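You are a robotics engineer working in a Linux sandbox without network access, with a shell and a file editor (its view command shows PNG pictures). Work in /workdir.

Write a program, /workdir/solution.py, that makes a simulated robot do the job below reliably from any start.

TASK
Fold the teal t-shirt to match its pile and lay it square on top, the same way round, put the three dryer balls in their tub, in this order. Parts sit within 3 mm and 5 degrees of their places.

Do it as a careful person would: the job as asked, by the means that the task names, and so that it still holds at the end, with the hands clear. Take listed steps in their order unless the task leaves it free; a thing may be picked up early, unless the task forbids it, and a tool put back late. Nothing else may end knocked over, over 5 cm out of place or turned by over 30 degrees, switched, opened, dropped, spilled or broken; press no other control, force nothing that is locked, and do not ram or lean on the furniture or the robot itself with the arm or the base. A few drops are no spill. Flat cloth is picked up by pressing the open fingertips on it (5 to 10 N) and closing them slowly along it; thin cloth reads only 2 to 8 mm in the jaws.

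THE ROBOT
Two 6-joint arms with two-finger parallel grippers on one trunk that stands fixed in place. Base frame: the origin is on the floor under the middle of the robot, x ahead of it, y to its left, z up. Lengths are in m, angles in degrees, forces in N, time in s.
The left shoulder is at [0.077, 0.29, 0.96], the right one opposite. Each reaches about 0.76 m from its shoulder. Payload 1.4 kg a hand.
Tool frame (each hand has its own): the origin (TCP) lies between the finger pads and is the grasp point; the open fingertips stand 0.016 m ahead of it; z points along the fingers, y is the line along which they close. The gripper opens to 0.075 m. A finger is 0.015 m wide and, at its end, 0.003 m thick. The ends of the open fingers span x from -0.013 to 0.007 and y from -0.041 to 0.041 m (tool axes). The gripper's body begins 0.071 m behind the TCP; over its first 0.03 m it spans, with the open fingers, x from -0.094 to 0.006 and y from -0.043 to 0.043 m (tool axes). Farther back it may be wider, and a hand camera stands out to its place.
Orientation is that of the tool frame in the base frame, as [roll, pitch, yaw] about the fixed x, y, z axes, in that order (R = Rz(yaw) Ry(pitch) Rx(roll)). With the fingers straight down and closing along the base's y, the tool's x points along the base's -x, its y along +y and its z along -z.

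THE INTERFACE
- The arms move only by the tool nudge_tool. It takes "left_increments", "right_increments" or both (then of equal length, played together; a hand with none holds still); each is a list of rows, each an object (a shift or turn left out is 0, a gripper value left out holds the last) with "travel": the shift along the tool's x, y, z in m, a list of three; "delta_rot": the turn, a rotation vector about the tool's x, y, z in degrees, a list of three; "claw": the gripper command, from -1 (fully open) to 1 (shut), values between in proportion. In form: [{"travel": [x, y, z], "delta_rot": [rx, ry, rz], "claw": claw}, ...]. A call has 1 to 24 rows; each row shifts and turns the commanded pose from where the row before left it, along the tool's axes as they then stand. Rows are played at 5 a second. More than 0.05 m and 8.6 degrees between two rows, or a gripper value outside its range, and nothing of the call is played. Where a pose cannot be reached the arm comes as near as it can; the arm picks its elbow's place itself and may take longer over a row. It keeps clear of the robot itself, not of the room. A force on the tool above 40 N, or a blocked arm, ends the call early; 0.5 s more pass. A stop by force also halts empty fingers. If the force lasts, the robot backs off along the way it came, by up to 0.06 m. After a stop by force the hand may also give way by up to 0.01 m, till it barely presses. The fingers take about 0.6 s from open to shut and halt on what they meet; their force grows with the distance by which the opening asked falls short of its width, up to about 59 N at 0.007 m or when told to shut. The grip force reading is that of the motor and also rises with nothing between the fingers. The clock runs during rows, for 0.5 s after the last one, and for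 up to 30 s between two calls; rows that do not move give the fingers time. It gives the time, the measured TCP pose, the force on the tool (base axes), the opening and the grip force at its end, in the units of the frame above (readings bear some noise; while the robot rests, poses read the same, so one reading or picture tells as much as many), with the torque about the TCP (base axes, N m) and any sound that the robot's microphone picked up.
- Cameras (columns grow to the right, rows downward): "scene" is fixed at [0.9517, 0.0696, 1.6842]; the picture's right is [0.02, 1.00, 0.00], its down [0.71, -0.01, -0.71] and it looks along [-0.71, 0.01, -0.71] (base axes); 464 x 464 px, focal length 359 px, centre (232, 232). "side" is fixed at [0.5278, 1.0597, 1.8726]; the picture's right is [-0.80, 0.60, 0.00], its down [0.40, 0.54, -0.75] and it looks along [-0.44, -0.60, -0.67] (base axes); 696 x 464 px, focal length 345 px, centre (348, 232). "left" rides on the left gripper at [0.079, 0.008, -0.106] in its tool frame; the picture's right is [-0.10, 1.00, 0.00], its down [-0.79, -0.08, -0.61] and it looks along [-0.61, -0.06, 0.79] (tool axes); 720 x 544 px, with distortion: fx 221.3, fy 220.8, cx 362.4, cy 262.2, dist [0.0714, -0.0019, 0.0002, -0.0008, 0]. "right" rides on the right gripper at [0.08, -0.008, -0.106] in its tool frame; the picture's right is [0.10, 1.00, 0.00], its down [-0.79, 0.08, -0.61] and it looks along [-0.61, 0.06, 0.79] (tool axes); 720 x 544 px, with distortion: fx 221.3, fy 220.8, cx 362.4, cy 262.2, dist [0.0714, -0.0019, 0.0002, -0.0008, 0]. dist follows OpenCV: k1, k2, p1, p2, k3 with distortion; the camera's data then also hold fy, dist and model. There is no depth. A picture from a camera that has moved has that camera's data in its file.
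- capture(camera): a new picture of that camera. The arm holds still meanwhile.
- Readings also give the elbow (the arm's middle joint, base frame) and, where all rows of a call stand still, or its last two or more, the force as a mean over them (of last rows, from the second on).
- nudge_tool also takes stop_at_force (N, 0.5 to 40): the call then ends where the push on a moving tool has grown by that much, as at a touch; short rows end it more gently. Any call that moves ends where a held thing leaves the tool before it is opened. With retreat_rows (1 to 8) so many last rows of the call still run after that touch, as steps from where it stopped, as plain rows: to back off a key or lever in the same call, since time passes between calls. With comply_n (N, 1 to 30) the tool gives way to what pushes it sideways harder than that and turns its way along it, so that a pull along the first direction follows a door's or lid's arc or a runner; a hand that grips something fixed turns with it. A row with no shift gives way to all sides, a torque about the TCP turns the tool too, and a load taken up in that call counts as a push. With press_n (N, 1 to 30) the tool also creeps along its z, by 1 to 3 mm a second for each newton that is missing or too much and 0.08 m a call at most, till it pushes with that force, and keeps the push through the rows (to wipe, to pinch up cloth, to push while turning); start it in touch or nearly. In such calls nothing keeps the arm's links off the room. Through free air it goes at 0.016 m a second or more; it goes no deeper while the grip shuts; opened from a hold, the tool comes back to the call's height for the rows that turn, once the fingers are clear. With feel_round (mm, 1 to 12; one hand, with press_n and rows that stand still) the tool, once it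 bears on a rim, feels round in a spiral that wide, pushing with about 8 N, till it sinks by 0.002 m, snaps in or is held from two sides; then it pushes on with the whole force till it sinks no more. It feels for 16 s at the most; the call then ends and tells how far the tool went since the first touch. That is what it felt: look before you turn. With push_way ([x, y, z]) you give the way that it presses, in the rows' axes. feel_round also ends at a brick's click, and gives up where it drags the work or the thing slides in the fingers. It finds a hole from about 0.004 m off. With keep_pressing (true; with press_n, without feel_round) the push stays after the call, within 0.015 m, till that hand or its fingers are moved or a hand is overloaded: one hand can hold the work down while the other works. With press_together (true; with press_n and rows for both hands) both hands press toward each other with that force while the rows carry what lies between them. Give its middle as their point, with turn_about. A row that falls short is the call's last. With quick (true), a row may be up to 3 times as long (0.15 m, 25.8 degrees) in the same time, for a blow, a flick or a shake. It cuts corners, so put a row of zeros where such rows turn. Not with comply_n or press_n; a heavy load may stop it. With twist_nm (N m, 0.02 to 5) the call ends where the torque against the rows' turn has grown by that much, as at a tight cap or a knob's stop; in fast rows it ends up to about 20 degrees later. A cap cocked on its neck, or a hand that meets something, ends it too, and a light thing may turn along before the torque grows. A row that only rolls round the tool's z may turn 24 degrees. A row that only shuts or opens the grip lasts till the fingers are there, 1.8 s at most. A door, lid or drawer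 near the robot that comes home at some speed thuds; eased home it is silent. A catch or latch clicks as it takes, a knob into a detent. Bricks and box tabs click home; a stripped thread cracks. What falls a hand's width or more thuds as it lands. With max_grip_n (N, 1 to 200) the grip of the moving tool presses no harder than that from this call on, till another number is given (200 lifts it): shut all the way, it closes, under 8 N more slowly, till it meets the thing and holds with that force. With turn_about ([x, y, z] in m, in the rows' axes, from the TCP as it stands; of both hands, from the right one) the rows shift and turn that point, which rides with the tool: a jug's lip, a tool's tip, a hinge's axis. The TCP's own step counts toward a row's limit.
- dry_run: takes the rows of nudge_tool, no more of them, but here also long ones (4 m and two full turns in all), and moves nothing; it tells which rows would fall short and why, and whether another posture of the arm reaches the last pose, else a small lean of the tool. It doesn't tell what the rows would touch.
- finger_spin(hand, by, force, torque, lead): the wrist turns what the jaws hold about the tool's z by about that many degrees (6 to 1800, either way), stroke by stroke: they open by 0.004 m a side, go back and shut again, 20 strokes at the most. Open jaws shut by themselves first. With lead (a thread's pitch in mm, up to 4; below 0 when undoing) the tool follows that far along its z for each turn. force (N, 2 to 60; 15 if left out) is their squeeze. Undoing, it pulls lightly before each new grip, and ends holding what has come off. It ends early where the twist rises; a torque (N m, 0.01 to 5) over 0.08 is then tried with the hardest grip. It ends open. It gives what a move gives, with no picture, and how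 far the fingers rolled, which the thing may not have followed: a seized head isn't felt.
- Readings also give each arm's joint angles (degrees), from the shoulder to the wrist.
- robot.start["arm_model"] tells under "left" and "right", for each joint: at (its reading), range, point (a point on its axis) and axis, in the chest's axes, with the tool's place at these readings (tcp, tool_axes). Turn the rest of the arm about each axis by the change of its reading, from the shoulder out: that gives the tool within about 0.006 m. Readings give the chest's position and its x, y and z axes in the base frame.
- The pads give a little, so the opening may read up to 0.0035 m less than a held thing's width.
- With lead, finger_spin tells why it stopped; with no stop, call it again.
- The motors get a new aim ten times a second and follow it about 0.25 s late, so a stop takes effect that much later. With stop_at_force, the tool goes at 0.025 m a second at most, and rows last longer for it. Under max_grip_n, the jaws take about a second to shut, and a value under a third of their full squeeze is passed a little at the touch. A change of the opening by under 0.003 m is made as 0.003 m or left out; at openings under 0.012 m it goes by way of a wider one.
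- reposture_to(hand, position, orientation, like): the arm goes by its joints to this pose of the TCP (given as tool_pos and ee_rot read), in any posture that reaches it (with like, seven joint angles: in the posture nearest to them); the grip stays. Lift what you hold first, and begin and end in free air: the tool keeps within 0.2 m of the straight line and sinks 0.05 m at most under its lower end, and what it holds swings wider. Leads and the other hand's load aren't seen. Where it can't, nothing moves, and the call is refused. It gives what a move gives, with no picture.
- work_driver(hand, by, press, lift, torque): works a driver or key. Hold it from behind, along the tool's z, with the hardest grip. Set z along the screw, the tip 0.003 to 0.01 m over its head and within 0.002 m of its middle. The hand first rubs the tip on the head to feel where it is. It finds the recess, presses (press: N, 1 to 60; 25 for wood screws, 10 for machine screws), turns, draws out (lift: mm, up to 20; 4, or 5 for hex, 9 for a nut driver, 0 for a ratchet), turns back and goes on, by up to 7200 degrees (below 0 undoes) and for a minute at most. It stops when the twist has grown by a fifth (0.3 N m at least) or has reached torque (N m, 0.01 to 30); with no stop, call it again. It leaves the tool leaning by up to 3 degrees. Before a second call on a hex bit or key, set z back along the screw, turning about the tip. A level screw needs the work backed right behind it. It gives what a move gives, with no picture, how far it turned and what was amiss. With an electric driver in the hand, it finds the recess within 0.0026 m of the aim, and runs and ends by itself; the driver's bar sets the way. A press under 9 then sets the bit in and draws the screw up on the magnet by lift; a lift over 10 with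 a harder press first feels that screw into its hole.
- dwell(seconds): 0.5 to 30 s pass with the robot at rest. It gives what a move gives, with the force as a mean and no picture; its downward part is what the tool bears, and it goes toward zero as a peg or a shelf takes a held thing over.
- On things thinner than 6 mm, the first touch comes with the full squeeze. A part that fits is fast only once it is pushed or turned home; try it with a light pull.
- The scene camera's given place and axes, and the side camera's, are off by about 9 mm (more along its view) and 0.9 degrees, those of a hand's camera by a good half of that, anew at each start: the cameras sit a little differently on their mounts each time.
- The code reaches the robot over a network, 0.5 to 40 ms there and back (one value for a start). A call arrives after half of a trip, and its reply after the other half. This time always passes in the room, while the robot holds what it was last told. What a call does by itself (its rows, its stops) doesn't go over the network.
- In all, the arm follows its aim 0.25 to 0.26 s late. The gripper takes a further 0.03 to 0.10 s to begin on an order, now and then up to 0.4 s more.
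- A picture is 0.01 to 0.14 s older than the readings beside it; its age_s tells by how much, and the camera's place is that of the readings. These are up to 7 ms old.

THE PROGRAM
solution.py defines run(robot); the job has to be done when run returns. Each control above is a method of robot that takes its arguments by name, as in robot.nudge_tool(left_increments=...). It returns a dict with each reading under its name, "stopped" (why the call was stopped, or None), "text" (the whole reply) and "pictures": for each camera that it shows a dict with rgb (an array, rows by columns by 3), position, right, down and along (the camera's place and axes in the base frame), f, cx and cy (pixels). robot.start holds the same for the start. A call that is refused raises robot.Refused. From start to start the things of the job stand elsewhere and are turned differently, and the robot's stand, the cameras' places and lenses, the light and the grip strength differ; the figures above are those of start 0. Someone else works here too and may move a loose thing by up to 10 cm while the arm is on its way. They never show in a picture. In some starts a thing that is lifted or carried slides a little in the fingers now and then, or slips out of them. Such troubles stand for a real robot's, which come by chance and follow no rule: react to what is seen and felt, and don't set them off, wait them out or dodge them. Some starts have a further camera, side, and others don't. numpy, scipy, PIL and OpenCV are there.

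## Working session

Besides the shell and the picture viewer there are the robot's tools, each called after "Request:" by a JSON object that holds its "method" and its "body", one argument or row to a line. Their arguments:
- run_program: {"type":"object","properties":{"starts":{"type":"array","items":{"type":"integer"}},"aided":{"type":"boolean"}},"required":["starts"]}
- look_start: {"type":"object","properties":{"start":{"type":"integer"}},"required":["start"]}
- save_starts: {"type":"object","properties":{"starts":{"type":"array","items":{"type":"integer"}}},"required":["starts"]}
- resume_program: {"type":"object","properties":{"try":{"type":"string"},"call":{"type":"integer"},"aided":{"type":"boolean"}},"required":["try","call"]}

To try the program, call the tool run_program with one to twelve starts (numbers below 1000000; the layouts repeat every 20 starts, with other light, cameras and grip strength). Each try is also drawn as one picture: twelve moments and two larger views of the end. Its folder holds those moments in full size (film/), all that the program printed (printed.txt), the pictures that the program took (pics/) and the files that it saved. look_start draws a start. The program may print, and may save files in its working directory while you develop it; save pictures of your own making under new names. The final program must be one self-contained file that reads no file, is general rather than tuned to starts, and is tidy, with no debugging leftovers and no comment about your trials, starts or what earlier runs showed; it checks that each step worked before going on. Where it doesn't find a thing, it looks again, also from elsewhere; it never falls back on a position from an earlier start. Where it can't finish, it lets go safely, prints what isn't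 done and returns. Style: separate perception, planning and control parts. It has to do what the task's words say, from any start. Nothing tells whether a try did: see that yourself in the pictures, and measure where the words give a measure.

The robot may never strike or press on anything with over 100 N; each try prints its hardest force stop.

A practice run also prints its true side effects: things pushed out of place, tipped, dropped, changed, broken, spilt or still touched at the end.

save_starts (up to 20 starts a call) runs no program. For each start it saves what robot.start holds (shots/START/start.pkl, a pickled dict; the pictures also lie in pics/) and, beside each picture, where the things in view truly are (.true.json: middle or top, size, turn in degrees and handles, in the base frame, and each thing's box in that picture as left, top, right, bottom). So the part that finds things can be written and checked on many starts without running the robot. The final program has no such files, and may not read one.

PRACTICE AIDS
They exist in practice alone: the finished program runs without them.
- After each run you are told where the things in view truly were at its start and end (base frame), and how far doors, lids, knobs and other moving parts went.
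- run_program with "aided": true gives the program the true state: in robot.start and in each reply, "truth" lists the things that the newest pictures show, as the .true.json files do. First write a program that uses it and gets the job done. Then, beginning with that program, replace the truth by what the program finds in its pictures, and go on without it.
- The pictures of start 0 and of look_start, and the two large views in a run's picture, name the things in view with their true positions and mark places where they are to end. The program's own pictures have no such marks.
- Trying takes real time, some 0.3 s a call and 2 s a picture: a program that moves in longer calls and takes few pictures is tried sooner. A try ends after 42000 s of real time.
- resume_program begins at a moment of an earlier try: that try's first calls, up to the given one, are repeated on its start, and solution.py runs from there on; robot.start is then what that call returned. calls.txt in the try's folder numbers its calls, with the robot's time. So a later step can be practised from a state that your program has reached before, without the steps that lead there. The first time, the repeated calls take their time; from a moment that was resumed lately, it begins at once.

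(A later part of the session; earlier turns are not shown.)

View /workdir/view/a.png

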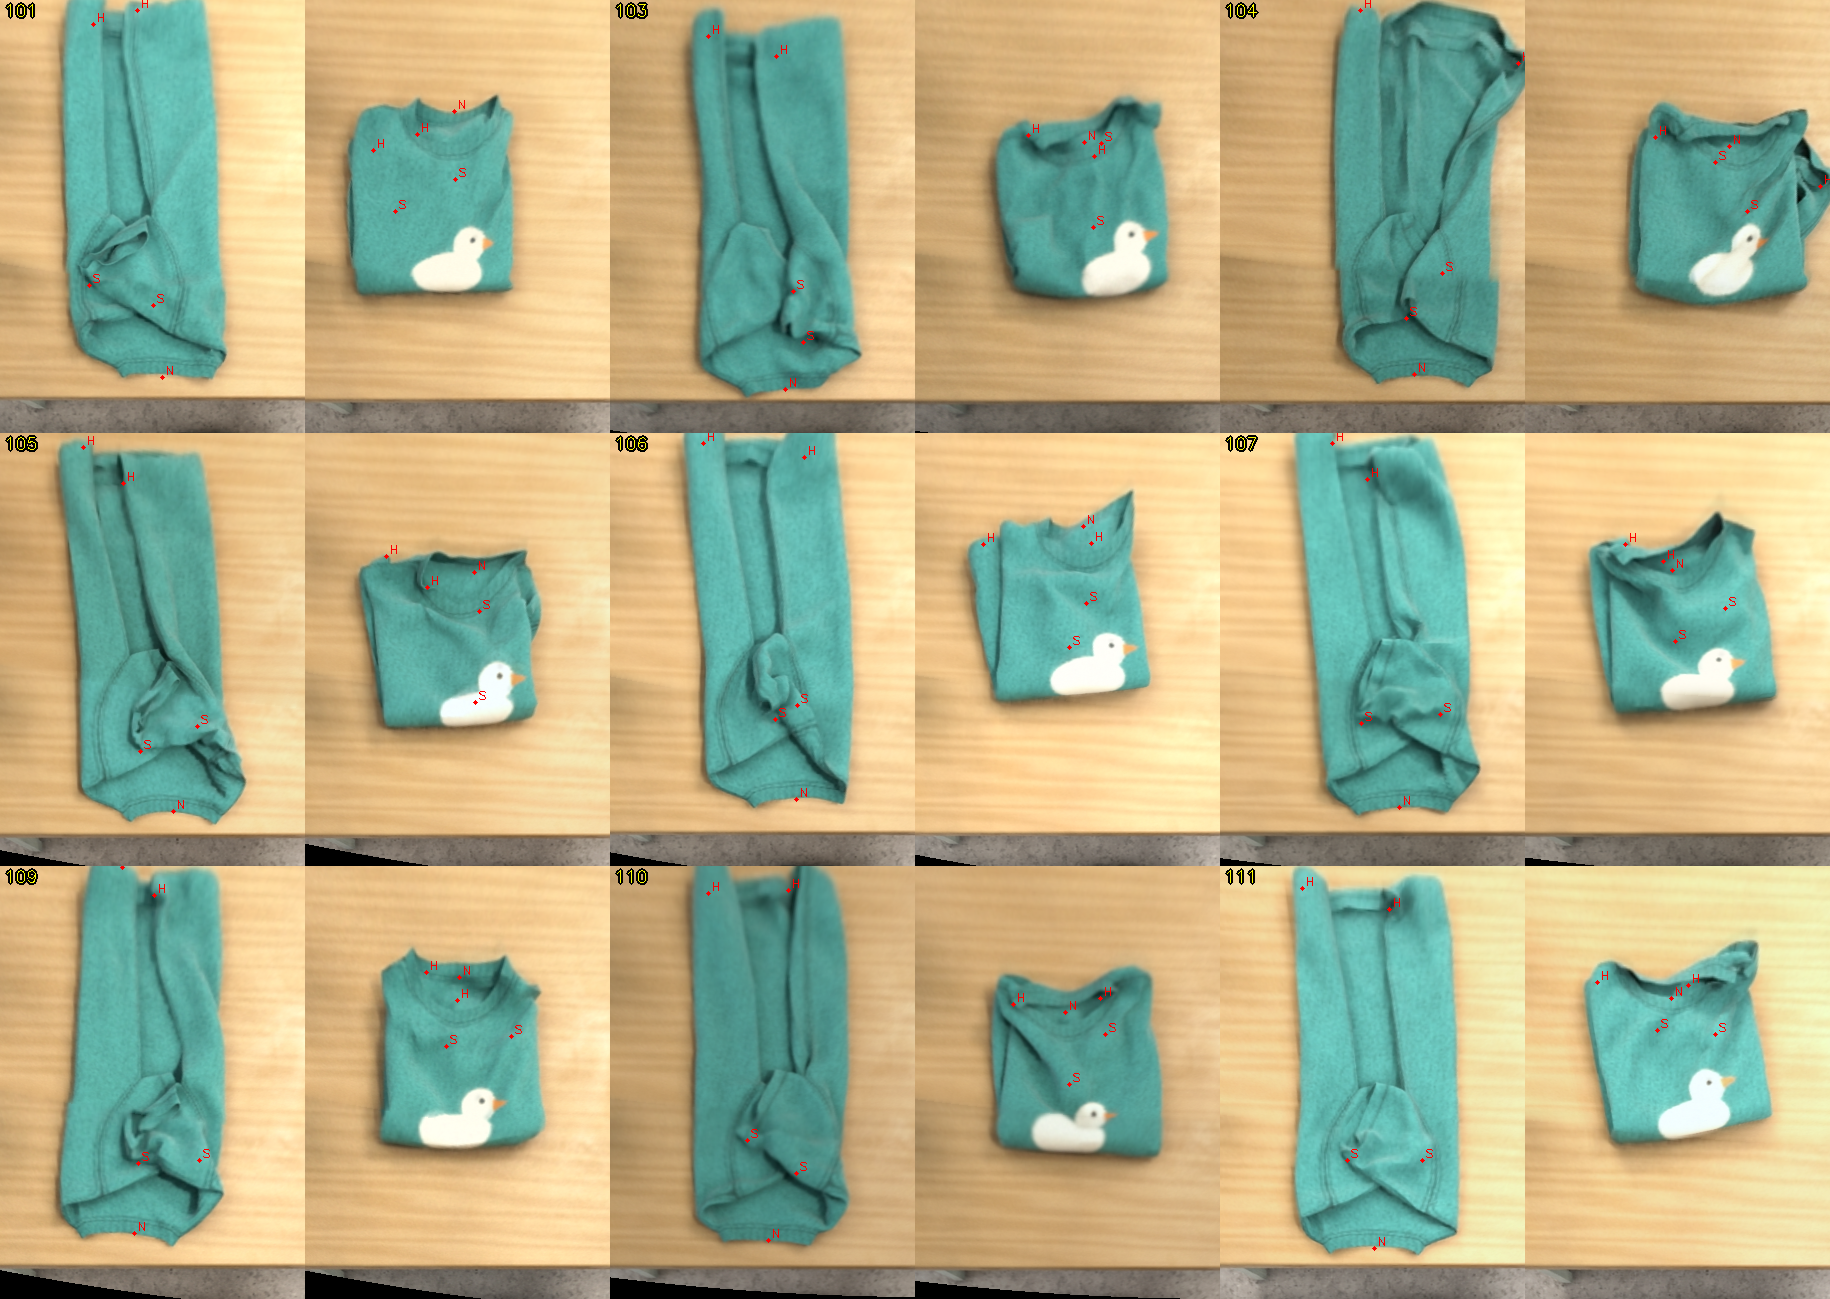

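```bash
cd /workdir && for n in 101 103 104 105 106 107 109 110 111; do echo == $n; sed -n '/== fold_sides/,/== draw_clear/p' runs/021_start$n/notes.txt | grep -E 'body|fold edge|  -- ' | sed -E 's/^[0-9]+ t=[0-9]+ +//; s/Box\(//; s/ L 0.475 W 0.356\)//' | tr '\n' ';' ; echo; sed -n '/== fold_across/,$p' runs/021_start$n/notes.txt | grep -E '  box|closer|pressed|held' | sed -E 's/^[0-9]+ //; s/ \(\[\[.*//' | cut -c1-150; done
```

```text
== 101
body [0.436, 0.209] hd 180.0 shoulders [0.237, 0.199] hems [0.171, 0.173];-- fold_sleeve [-1, 0.096];fold edge 0.119;body [0.436, 0.211] hd 180.0 shoulders [0.237, 0.111] hems [0.173, 0.119];-- fold_whole_side [0.082, 0.066];body [0.44, 0.203] hd 180.0 shoulders [0.079, 0.113] hems [0.063, 0.115];
t=192   box Box([0.488, 0.223] hd -177.1 L 0.476 W 0.188) match 0.93 length 0.471
t=198   closer [0.276, 0.288] [-6.0, -0.0] slant -2.0 lean 24
t=198   closer [0.252, 0.134] [-2.0, -0.0] slant -2.4 lean 25
t=200   pressed [('left', 10.9, [0.002, 0.0, 0.005], 0.743), ('right', 7.2, [0.009, 0.015, 0.025], 0.744)]
t=202   held {'left': [0.297, 0.286], 'right': [0.275, 0.153]} [(0.0031, 25, -83), (0.0031, 29, 90)]
t=224   box Box([0.473, 0.243] hd 0.0 L 0.229 W 0.200) match 0.95 length 0.232
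t=230   closer [0.356, 0.33] [-6.0, -0.0] slant -2.4 lean 25
t=230   closer [0.36, 0.158] [-2.0, -0.0] slant -2.3 lean 28
t=232   pressed [('left', 12.2, [0.003, 0.0, 0.012], 0.747), ('right', 10.0, [0.014, 0.022, 0.04], 0.743)]
t=238   held {'left': [0.386, 0.327], 'right': [0.388, 0.175]} [(0.0074, 25, -83), (0.0065, 33, 82)]
== 103
body [0.431, 0.196] hd 178.6 shoulders [0.196, 0.219] hems [0.172, 0.172];-- fold_sleeve [-1, 0.098];fold edge 0.131;body [0.431, 0.196] hd 178.6 shoulders [0.196, 0.098] hems [0.174, 0.122];-- fold_whole_side [0.098, 0.066];body [0.435, 0.188] hd 178.6 shoulders [0.089, 0.101] hems [0.07, 0.117];
t=199   box Box([0.468, 0.196] hd -178.4 L 0.471 W 0.187) match 0.93 length 0.461
t=205   closer [0.252, 0.27] [-2.0, -0.0] slant -0.5 lean 21
t=205   closer [0.264, 0.108] [-7.0, -0.0] slant -0.2 lean 22
t=207   pressed [('left', 12.0, [0.001, -0.0, 0.006], 0.744), ('right', 8.2, [0.01, 0.014, 0.026], 0.747)]
t=208   held {'left': [0.272, 0.267], 'right': [0.285, 0.125]} [(0.0017, 24, -83), (0.0035, 28, 90)]
t=230   box Box([0.467, 0.19] hd 8.0 L 0.226 W 0.206) match 0.92 length 0.232
t=236   closer [0.36, 0.262] [-2.0, -0.0] slant -0.6 lean 22
t=236   closer [0.368, 0.092] [-0.0, -0.0] slant 0.0 lean 22
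t=238   pressed [('left', 11.3, [0.003, -0.002, 0.013], 0.746), ('right', 7.5, [0.012, 0.014, 0.029], 0.745)]
t=243   held {'left': [0.391, 0.258], 'right': [0.392, 0.106]} [(0.0087, 26, -75), (0.0061, 28, -262)]
== 104
body [0.424, 0.182] hd -179.2 shoulders [0.222, 0.22] hems [0.154, 0.182];-- fold_sleeve [-1, 0.096];fold edge 0.142;body [0.444, 0.17] hd -179.2 shoulders [0.202, 0.098] hems [0.152, 0.132];-- fold_corner [-1, 0.132, 0.096];body [0.446, 0.174] hd -179.2 shoulders [0.202, 0.096] hems [0.152, 0.068];-- fold_whole_side [0.097, 0.117];body [0.45, 0.17] hd -179.2 shoulders [0.1, 0.094] hems [0.113, 0.079];
t=235   box Box([0.48, 0.147] hd 178.6 L 0.466 W 0.216) match 0.87 length 0.462
t=241   closer [0.266, 0.23] [-4.0, 0.0] slant -3.2 lean 20
t=241   closer [0.252, 0.074] [10.0, -0.0] slant -1.9 lean 27
t=243   pressed [('left', 18.4, [0.003, -0.002, 0.009], 0.748), ('right', 8.5, [0.006, 0.011, 0.017], 0.74)]
t=248   held {'left': [0.291, 0.225], 'right': [0.27, 0.092]} [(0.0024, 25, -90), (0.006, 28, 83)]
t=270   box Box([0.462, 0.147] hd -7.0 L 0.234 W 0.239) match 0.86 length 0.242
t=276   closer [0.366, 0.26] [-4.0, 1.0] slant -3.9 lean 20
t=276   closer [0.358, 0.07] [6.0, -1.0] slant -2.3 lean 26
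t=278   pressed [('left', 13.2, [0.003, -0.002, 0.016], 0.749), ('right', 6.1, [0.01, 0.013, 0.024], 0.743)]
t=284   held {'left': [0.399, 0.252], 'right': [0.384, 0.082]} [(0.0078, 26, -90), (0.0086, 28, 83)]
== 105
body [0.43, 0.212] hd 180.0 shoulders [0.224, 0.228] hems [0.166, 0.176];-- fold_sleeve [-1, 0.097];fold edge 0.129;body [0.43, 0.212] hd 180.0 shoulders [0.222, 0.094] hems [0.166, 0.12];-- fold_whole_side [0.1, 0.066];body [0.438, 0.208] hd 180.0 shoulders [0.091, 0.094] hems [0.064, 0.115];
t=200   box Box([0.476, 0.216] hd -174.4 L 0.477 W 0.183) match 0.91 length 0.469
t=206   closer [0.26, 0.278] [-5.0, -0.0] slant 4.0 lean 23
t=206   closer [0.256, 0.11] [-1.0, -0.0] slant -2.8 lean 24
t=208   pressed [('left', 10.8, [0.0, -0.0, 0.005], 0.741), ('right', 8.7, [0.008, 0.013, 0.025], 0.743)]
t=213   held {'left': [0.279, 0.278], 'right': [0.275, 0.13]} [(0.0015, 24, -83), (0.0055, 28, 90)]
t=237   box Box([0.465, 0.217] hd 4.0 L 0.209 W 0.210) match 0.93 length 0.210
t=242   closer [0.356, 0.29] [-4.0, -0.0] slant 4.1 lean 23
t=242   closer [0.368, 0.128] [-6.0, -0.0] slant -2.4 lean 23
t=244   pressed [('left', 9.8, [0.003, -0.0, 0.011], 0.744), ('right', 8.6, [0.015, 0.017, 0.032], 0.745)]
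t=250   held {'left': [0.379, 0.289], 'right': [0.39, 0.147]} [(0.0055, 24, -83), (0.0077, 29, -270)]
== 106
body [0.438, 0.197] hd -177.9 shoulders [0.21, 0.229] hems [0.167, 0.181];-- fold_sleeve [-1, 0.098];fold edge 0.124;body [0.438, 0.197] hd -177.9 shoulders [0.212, 0.097] hems [0.166, 0.115];-- fold_whole_side [0.098, 0.073];body [0.442, 0.191] hd -177.9 shoulders [0.084, 0.099] hems [0.078, 0.109];
t=191   box Box([0.498, 0.196] hd -176.4 L 0.474 W 0.188) match 0.93 length 0.467
t=196   closer [0.276, 0.262] [-8.0, -1.0] slant 1.4 lean 23
t=196   closer [0.26, 0.11] [5.0, 0.0] slant 1.3 lean 24
t=199   pressed [('left', 11.2, [0.003, 0.0, 0.006], 0.743), ('right', 7.7, [0.007, 0.016, 0.025], 0.745)]
t=200   held {'left': [0.294, 0.26], 'right': [0.277, 0.131]} [(0.0027, 24, -83), (0.0032, 29, 90)]
t=223   box Box([0.505, 0.219] hd 9.0 L 0.224 W 0.203) match 0.92 length 0.222
t=228   closer [0.39, 0.286] [-5.0, -1.0] slant 1.1 lean 23
t=228   closer [0.404, 0.118] [-0.0, -0.0] slant 0.9 lean 28
t=230   pressed [('left', 9.5, [0.006, -0.001, 0.014], 0.745), ('right', 7.8, [0.016, 0.017, 0.031], 0.744)]
t=235   held {'left': [0.423, 0.283], 'right': [0.426, 0.129]} [(0.0069, 26, -75), (0.0073, 31, -262)]
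== 107
body [0.432, 0.191] hd -177.9 shoulders [0.223, 0.241] hems [0.173, 0.171];-- fold_sleeve [-1, 0.097];fold edge 0.132;body [0.432, 0.195] hd -177.9 shoulders [0.228, 0.091] hems [0.173, 0.111];-- fold_whole_side [0.103, 0.075];body [0.44, 0.189] hd -177.9 shoulders [0.093, 0.092] hems [0.075, 0.109];
t=196   box Box([0.494, 0.191] hd -174.3 L 0.486 W 0.193) match 0.91 length 0.479
t=201   closer [0.26, 0.248] [-0.0, -0.0] slant 1.1 lean 22
t=201   closer [0.278, 0.092] [-2.0, -0.0] slant 1.9 lean 22
t=203   pressed [('left', 7.8, [0.007, 0.011, 0.007], 0.743), ('right', 15.1, [0.004, 0.002, 0.025], 0.745)]
t=204   held {'left': [0.279, 0.258], 'right': [0.286, 0.099]} [(0.0023, 24, -82), (0.0017, 25, 89)]
t=226   box Box([0.49, 0.206] hd 9.0 L 0.218 W 0.210) match 0.93 length 0.223
t=231   closer [0.376, 0.278] [-1.0, -0.0] slant 0.3 lean 23
t=231   closer [0.392, 0.098] [-0.0, -0.0] slant 1.6 lean 24
t=233   pressed [('left', 7.5, [0.008, 0.013, 0.01], 0.742), ('right', 11.1, [0.013, 0.013, 0.03], 0.744)]
t=235   held {'left': [0.398, 0.29], 'right': [0.412, 0.112]} [(0.0063, 24, -75), (0.0029, 28, -263)]
== 109
body [0.448, 0.239] hd 177.1 shoulders [0.225, 0.226] hems [0.172, 0.173];-- fold_sleeve [-1, 0.098];fold edge 0.142;body [0.448, 0.239] hd 177.1 shoulders [0.226, 0.083] hems [0.172, 0.09];-- fold_whole_side [0.113, 0.098];body [0.462, 0.231] hd 177.1 shoulders [0.112, 0.084] hems [0.091, 0.079];
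t=204   box Box([0.493, 0.215] hd 177.3 L 0.470 W 0.190) match 0.90 length 0.465
t=210   closer [0.272, 0.31] [-5.0, 0.0] slant 5.9 lean 25
t=210   closer [0.286, 0.142] [-6.0, 0.0] slant -4.6 lean 23
t=212   pressed [('left', 9.3, [0.001, 0.001, 0.008], 0.741), ('right', 11.2, [0.013, 0.02, 0.036], 0.751)]
t=214   held {'left': [0.288, 0.31], 'right': [0.309, 0.166]} [(0.0027, 24, -90), (0.0046, 30, 83)]
t=237   box Box([0.491, 0.206] hd 2.0 L 0.230 W 0.195) match 0.93 length 0.236
t=242   closer [0.378, 0.284] [-6.0, -0.0] slant 5.9 lean 26
t=242   closer [0.386, 0.116] [-18.0, -1.0] slant -4.4 lean 26
t=244   pressed [('left', 7.1, [0.003, -0.001, 0.013], 0.742), ('right', 9.3, [0.016, 0.02, 0.037], 0.75)]
t=250   held {'left': [0.404, 0.281], 'right': [0.418, 0.135]} [(0.0061, 25, -83), (0.0084, 32, 90)]
== 110
body [0.43, 0.212] hd -178.7 shoulders [0.224, 0.206] hems [0.165, 0.171];-- fold_sleeve [-1, 0.097];fold edge 0.143;body [0.43, 0.212] hd -178.7 shoulders [0.226, 0.085] hems [0.162, 0.088];-- fold_whole_side [0.11, 0.099];body [0.442, 0.208] hd -178.7 shoulders [0.098, 0.086] hems [0.084, 0.084];
t=194   box Box([0.494, 0.201] hd -179.1 L 0.483 W 0.189) match 0.91 length 0.475
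t=200   closer [0.27, 0.276] [-0.0, -0.0] slant 2.0 lean 23
t=200   closer [0.272, 0.12] [-6.0, -0.0] slant -0.6 lean 23
t=202   pressed [('left', 8.7, [-0.001, 0.001, 0.006], 0.742), ('right', 8.5, [0.01, 0.016, 0.026], 0.744)]
t=207   held {'left': [0.284, 0.275], 'right': [0.293, 0.138]} [(0.0031, 24, -83), (0.0041, 29, 90)]
t=229   box Box([0.475, 0.199] hd 3.0 L 0.222 W 0.206) match 0.91 length 0.225
t=234   closer [0.372, 0.28] [2.0, 0.0] slant 1.5 lean 24
t=234   closer [0.362, 0.102] [-4.0, -0.0] slant -0.8 lean 23
t=236   pressed [('left', 10.1, [0.003, 0.001, 0.013], 0.744), ('right', 8.6, [0.014, 0.015, 0.027], 0.743)]
t=242   held {'left': [0.389, 0.278], 'right': [0.385, 0.118]} [(0.0072, 25, -82), (0.0053, 28, 90)]
== 111
body [0.428, 0.217] hd 180.0 shoulders [0.239, 0.223] hems [0.171, 0.173];-- fold_sleeve [-1, 0.099];fold edge 0.133;body [0.428, 0.217] hd 180.0 shoulders [0.238, 0.099] hems [0.171, 0.103];-- fold_whole_side [0.099, 0.087];body [0.436, 0.207] hd 180.0 shoulders [0.103, 0.101] hems [0.091, 0.101];
t=209   box Box([0.48, 0.205] hd -178.8 L 0.472 W 0.197) match 0.93 length 0.459
t=215   closer [0.256, 0.286] [-6.0, -0.0] slant -0.2 lean 25
t=215   closer [0.258, 0.118] [-11.0, -0.0] slant 2.3 lean 21
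t=217   pressed [('left', 8.6, [0.0, -0.001, 0.005], 0.741), ('right', 13.1, [0.006, 0.01, 0.03], 0.749)]
t=218   held {'left': [0.274, 0.283], 'right': [0.277, 0.133]} [(0.0022, 24, -83), (0.0036, 28, 90)]
t=242   box Box([0.499, 0.209] hd 9.0 L 0.221 W 0.211) match 0.91 length 0.221
t=247   closer [0.38, 0.278] [-4.0, -1.0] slant -0.5 lean 25
t=247   closer [0.406, 0.104] [-8.0, -1.0] slant 3.7 lean 25
t=249   pressed [('left', 12.5, [0.007, -0.001, 0.013], 0.743), ('right', 12.4, [0.007, 0.007, 0.033], 0.747)]
t=255   held {'left': [0.41, 0.276], 'right': [0.416, 0.107]} [(0.0079, 25, -75), (0.0018, 30, -263)]
```

```bash
cd /workdir && for n in 111 106 107 103 109; do echo == $n; sed -n '/== fold_across/,/== stack/p' runs/021_start$n/notes.txt | grep -E 'held|carried|let go|took' | sed -E 's/^[0-9]+ t=[0-9]+ +//; s/, /,/g' | cut -c1-330; done; python tools/fixed.py 021 side 8 101 103 104 105 106 107 109 110 111
```

```text
== 111
held {'left': [0.274,0.283],'right': [0.277,0.133]} [(0.0022,24,-83),(0.0036,28,90)] ([[687,294,755],[656,186,756],[345,247,763],[342,152,755],[250,215,742]],0.776)
carried [[[0.265,0.29,0.784],[0.269,0.114,0.784]]] at [[0.263,0.288,0.783],[0.268,0.118,0.783]] [0.0022,0.0036] ([[681,295,756],[651,188,756],[333,245,766],[334,150,754],[259,212,779]],0.8)
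carried [[[0.265,0.296,0.784],[0.269,0.108,0.784]]] at [[0.263,0.294,0.784],[0.269,0.116,0.786]] [0.0022,0.0036] ([[681,295,756],[652,188,756],[331,244,767],[334,151,755],[260,214,782]],0.803)
carried [[[0.265,0.302,0.784],[0.269,0.102,0.784]]] at [[0.264,0.297,0.784],[0.269,0.115,0.787]] [0.0022,0.0036] ([[681,295,756],[651,188,756],[330,243,769],[333,153,757],[261,216,782]],0.805)
took [[0.276,0.202],[0.267,0.202],0.188] span 0.183
carried [[[0.183,0.294,0.889],[0.187,0.107,0.889]],[[0.228,0.295,0.824],[0.232,0.108,0.824]],[[0.561,0.302,0.769],[0.565,0.115,0.769]]] at [[0.558,0.3,0.772],[0.56,0.123,0.777]] [0.0022,0.0036] ([[575,309,743],[569,197,753],[515,235,744],[510,163,752],[549,223,774]],0.795)
let go ([[575,310,744],[571,196,752],[515,235,744],[510,162,753],[555,217,776]],0.801)
== 106
held {'left': [0.294,0.26],'right': [0.277,0.131]} [(0.0027,24,-83),(0.0032,29,90)] ([[706,281,747],[684,154,754],[358,198,766],[373,169,754],[268,175,746]],0.786)
carried [[[0.279,0.266,0.785],[0.289,0.108,0.785]]] at [[0.278,0.265,0.785],[0.292,0.115,0.786]] [0.0027,0.0029] ([[696,282,747],[673,156,754],[347,201,771],[359,175,755],[283,167,790]],0.797)
carried [[[0.279,0.272,0.785],[0.29,0.102,0.785]]] at [[0.278,0.268,0.786],[0.292,0.11,0.787]] [0.0027,0.0029] ([[695,282,747],[672,156,754],[347,201,772],[358,175,756],[282,166,791]],0.798)
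carried [[[0.279,0.278,0.785],[0.29,0.096,0.785]]] at [[0.279,0.272,0.787],[0.293,0.11,0.791]] [0.0027,0.0029] ([[695,282,747],[672,156,754],[347,202,772],[357,176,756],[283,168,793]],0.8)
took [[0.286,0.187],[0.284,0.187],0.168] span 0.163
carried [[[0.18,0.264,0.89],[0.191,0.097,0.89]],[[0.225,0.267,0.825],[0.235,0.1,0.825]],[[0.569,0.289,0.77],[0.579,0.122,0.77]]] at [[0.566,0.282,0.774],[0.577,0.129,0.778]] [0.0027,0.0029] ([[581,316,742],[581,180,750],[454,208,762],[508,187,760],[566,182,782]],0.788)
let go ([[581,315,742],[582,180,751],[452,208,761],[507,186,759],[604,190,760]],0.789)
== 107
held {'left': [0.279,0.258],'right': [0.286,0.099]} [(0.0023,24,-82),(0.0017,25,89)] ([[695,265,745],[652,220,750],[348,224,760],[360,123,756],[248,181,745]],0.781)
carried [[[0.274,0.253,0.785],[0.29,0.089,0.785]]] at [[0.279,0.265,0.785],[0.29,0.088,0.778]] [0.0023,0.0017] ([[695,265,744],[651,220,750],[346,230,768],[357,126,755],[249,181,767]],0.794)
carried [[[0.274,0.259,0.785],[0.291,0.083,0.785]]] at [[0.278,0.27,0.785],[0.291,0.084,0.778]] [0.0023,0.0017] ([[695,265,744],[651,220,750],[347,231,769],[355,127,754],[255,181,776]],0.795)
carried [[[0.273,0.265,0.785],[0.292,0.077,0.785]]] at [[0.277,0.276,0.785],[0.291,0.078,0.779]] [0.0023,0.0017] ([[695,264,744],[650,220,750],[346,230,768],[353,129,753],[265,184,774]],0.795)
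took [[0.283,0.171],[0.282,0.171],0.194] span 0.199
carried [[[0.174,0.258,0.89],[0.193,0.065,0.89]],[[0.219,0.262,0.825],[0.238,0.069,0.825]],[[0.549,0.295,0.77],[0.568,0.102,0.77]]] at [[0.551,0.305,0.775],[0.565,0.102,0.769]] [0.0023,0.0017] ([[581,277,742],[559,227,752],[461,213,752],[503,150,764],[540,211,782]],0.785)
let go ([[581,275,743],[560,228,751],[460,213,751],[501,150,764],[549,216,793]],0.806)
== 103
held {'left': [0.272,0.267],'right': [0.285,0.125]} [(0.0017,24,-83),(0.0035,28,90)] ([[675,277,745],[649,192,759],[290,168,751],[355,173,755],[254,190,745]],0.777)
carried [[[0.272,0.275,0.785],[0.276,0.104,0.785]]] at [[0.27,0.273,0.785],[0.279,0.106,0.785]] [0.0017,0.0035] ([[674,277,745],[648,192,759],[296,162,781],[354,171,759],[261,183,782]],0.806)
carried [[[0.272,0.281,0.785],[0.277,0.098,0.785]]] at [[0.271,0.278,0.786],[0.278,0.102,0.784]] [0.0017,0.0035] ([[674,277,745],[647,192,759],[300,162,787],[354,171,759],[262,185,785]],0.807)
carried [[[0.271,0.287,0.785],[0.277,0.092,0.785]]] at [[0.271,0.282,0.786],[0.279,0.1,0.787]] [0.0017,0.0035] ([[674,277,745],[647,192,759],[301,161,791],[355,171,761],[263,186,787]],0.811)
took [[0.279,0.19],[0.274,0.189],0.199] span 0.182
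carried [[[0.182,0.287,0.89],[0.188,0.087,0.89]],[[0.227,0.288,0.825],[0.233,0.089,0.825]],[[0.532,0.296,0.77],[0.537,0.097,0.77]]] at [[0.53,0.288,0.774],[0.534,0.106,0.774]] [0.0017,0.0035] ([[549,262,743],[525,176,752],[539,165,776],[437,178,754],[516,192,778]],0.798)
let go ([[551,259,743],[525,176,751],[541,168,769],[436,178,754],[542,189,770]],0.804)
== 109
held {'left': [0.288,0.31],'right': [0.309,0.166]} [(0.0027,24,-90),(0.0046,30,83)] ([[717,249,744],[681,208,755],[346,242,770],[347,155,759],[271,239,743]],0.782)
carried [[[0.296,0.313,0.783],[0.288,0.138,0.783]]] at [[0.293,0.312,0.781],[0.291,0.143,0.782]] [0.0027,0.0046] ([[711,251,744],[676,208,755],[351,239,778],[341,143,760],[283,232,772]],0.798)
carried [[[0.297,0.319,0.783],[0.288,0.132,0.783]]] at [[0.293,0.316,0.782],[0.29,0.138,0.783]] [0.0027,0.0046] ([[708,250,744],[674,208,755],[348,236,781],[337,144,759],[285,232,770]],0.799)
carried [[[0.297,0.325,0.783],[0.287,0.126,0.783]]] at [[0.292,0.319,0.783],[0.29,0.137,0.785]] [0.0027,0.0042] ([[707,250,744],[673,208,755],[347,236,783],[335,146,760],[286,233,772]],0.8)
took [[0.298,0.225],[0.292,0.225],0.187] span 0.182
carried [[[0.192,0.324,0.888],[0.183,0.137,0.888]],[[0.237,0.322,0.823],[0.228,0.135,0.823]],[[0.545,0.307,0.768],[0.536,0.12,0.768]]] at [[0.539,0.306,0.77],[0.534,0.128,0.772]] [0.0027,0.0042] ([[585,253,742],[552,210,751],[495,224,746],[510,143,752],[523,223,775]],0.787)
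let go ([[587,249,742],[552,210,752],[495,224,746],[507,142,756],[582,208,781]],0.797)
```

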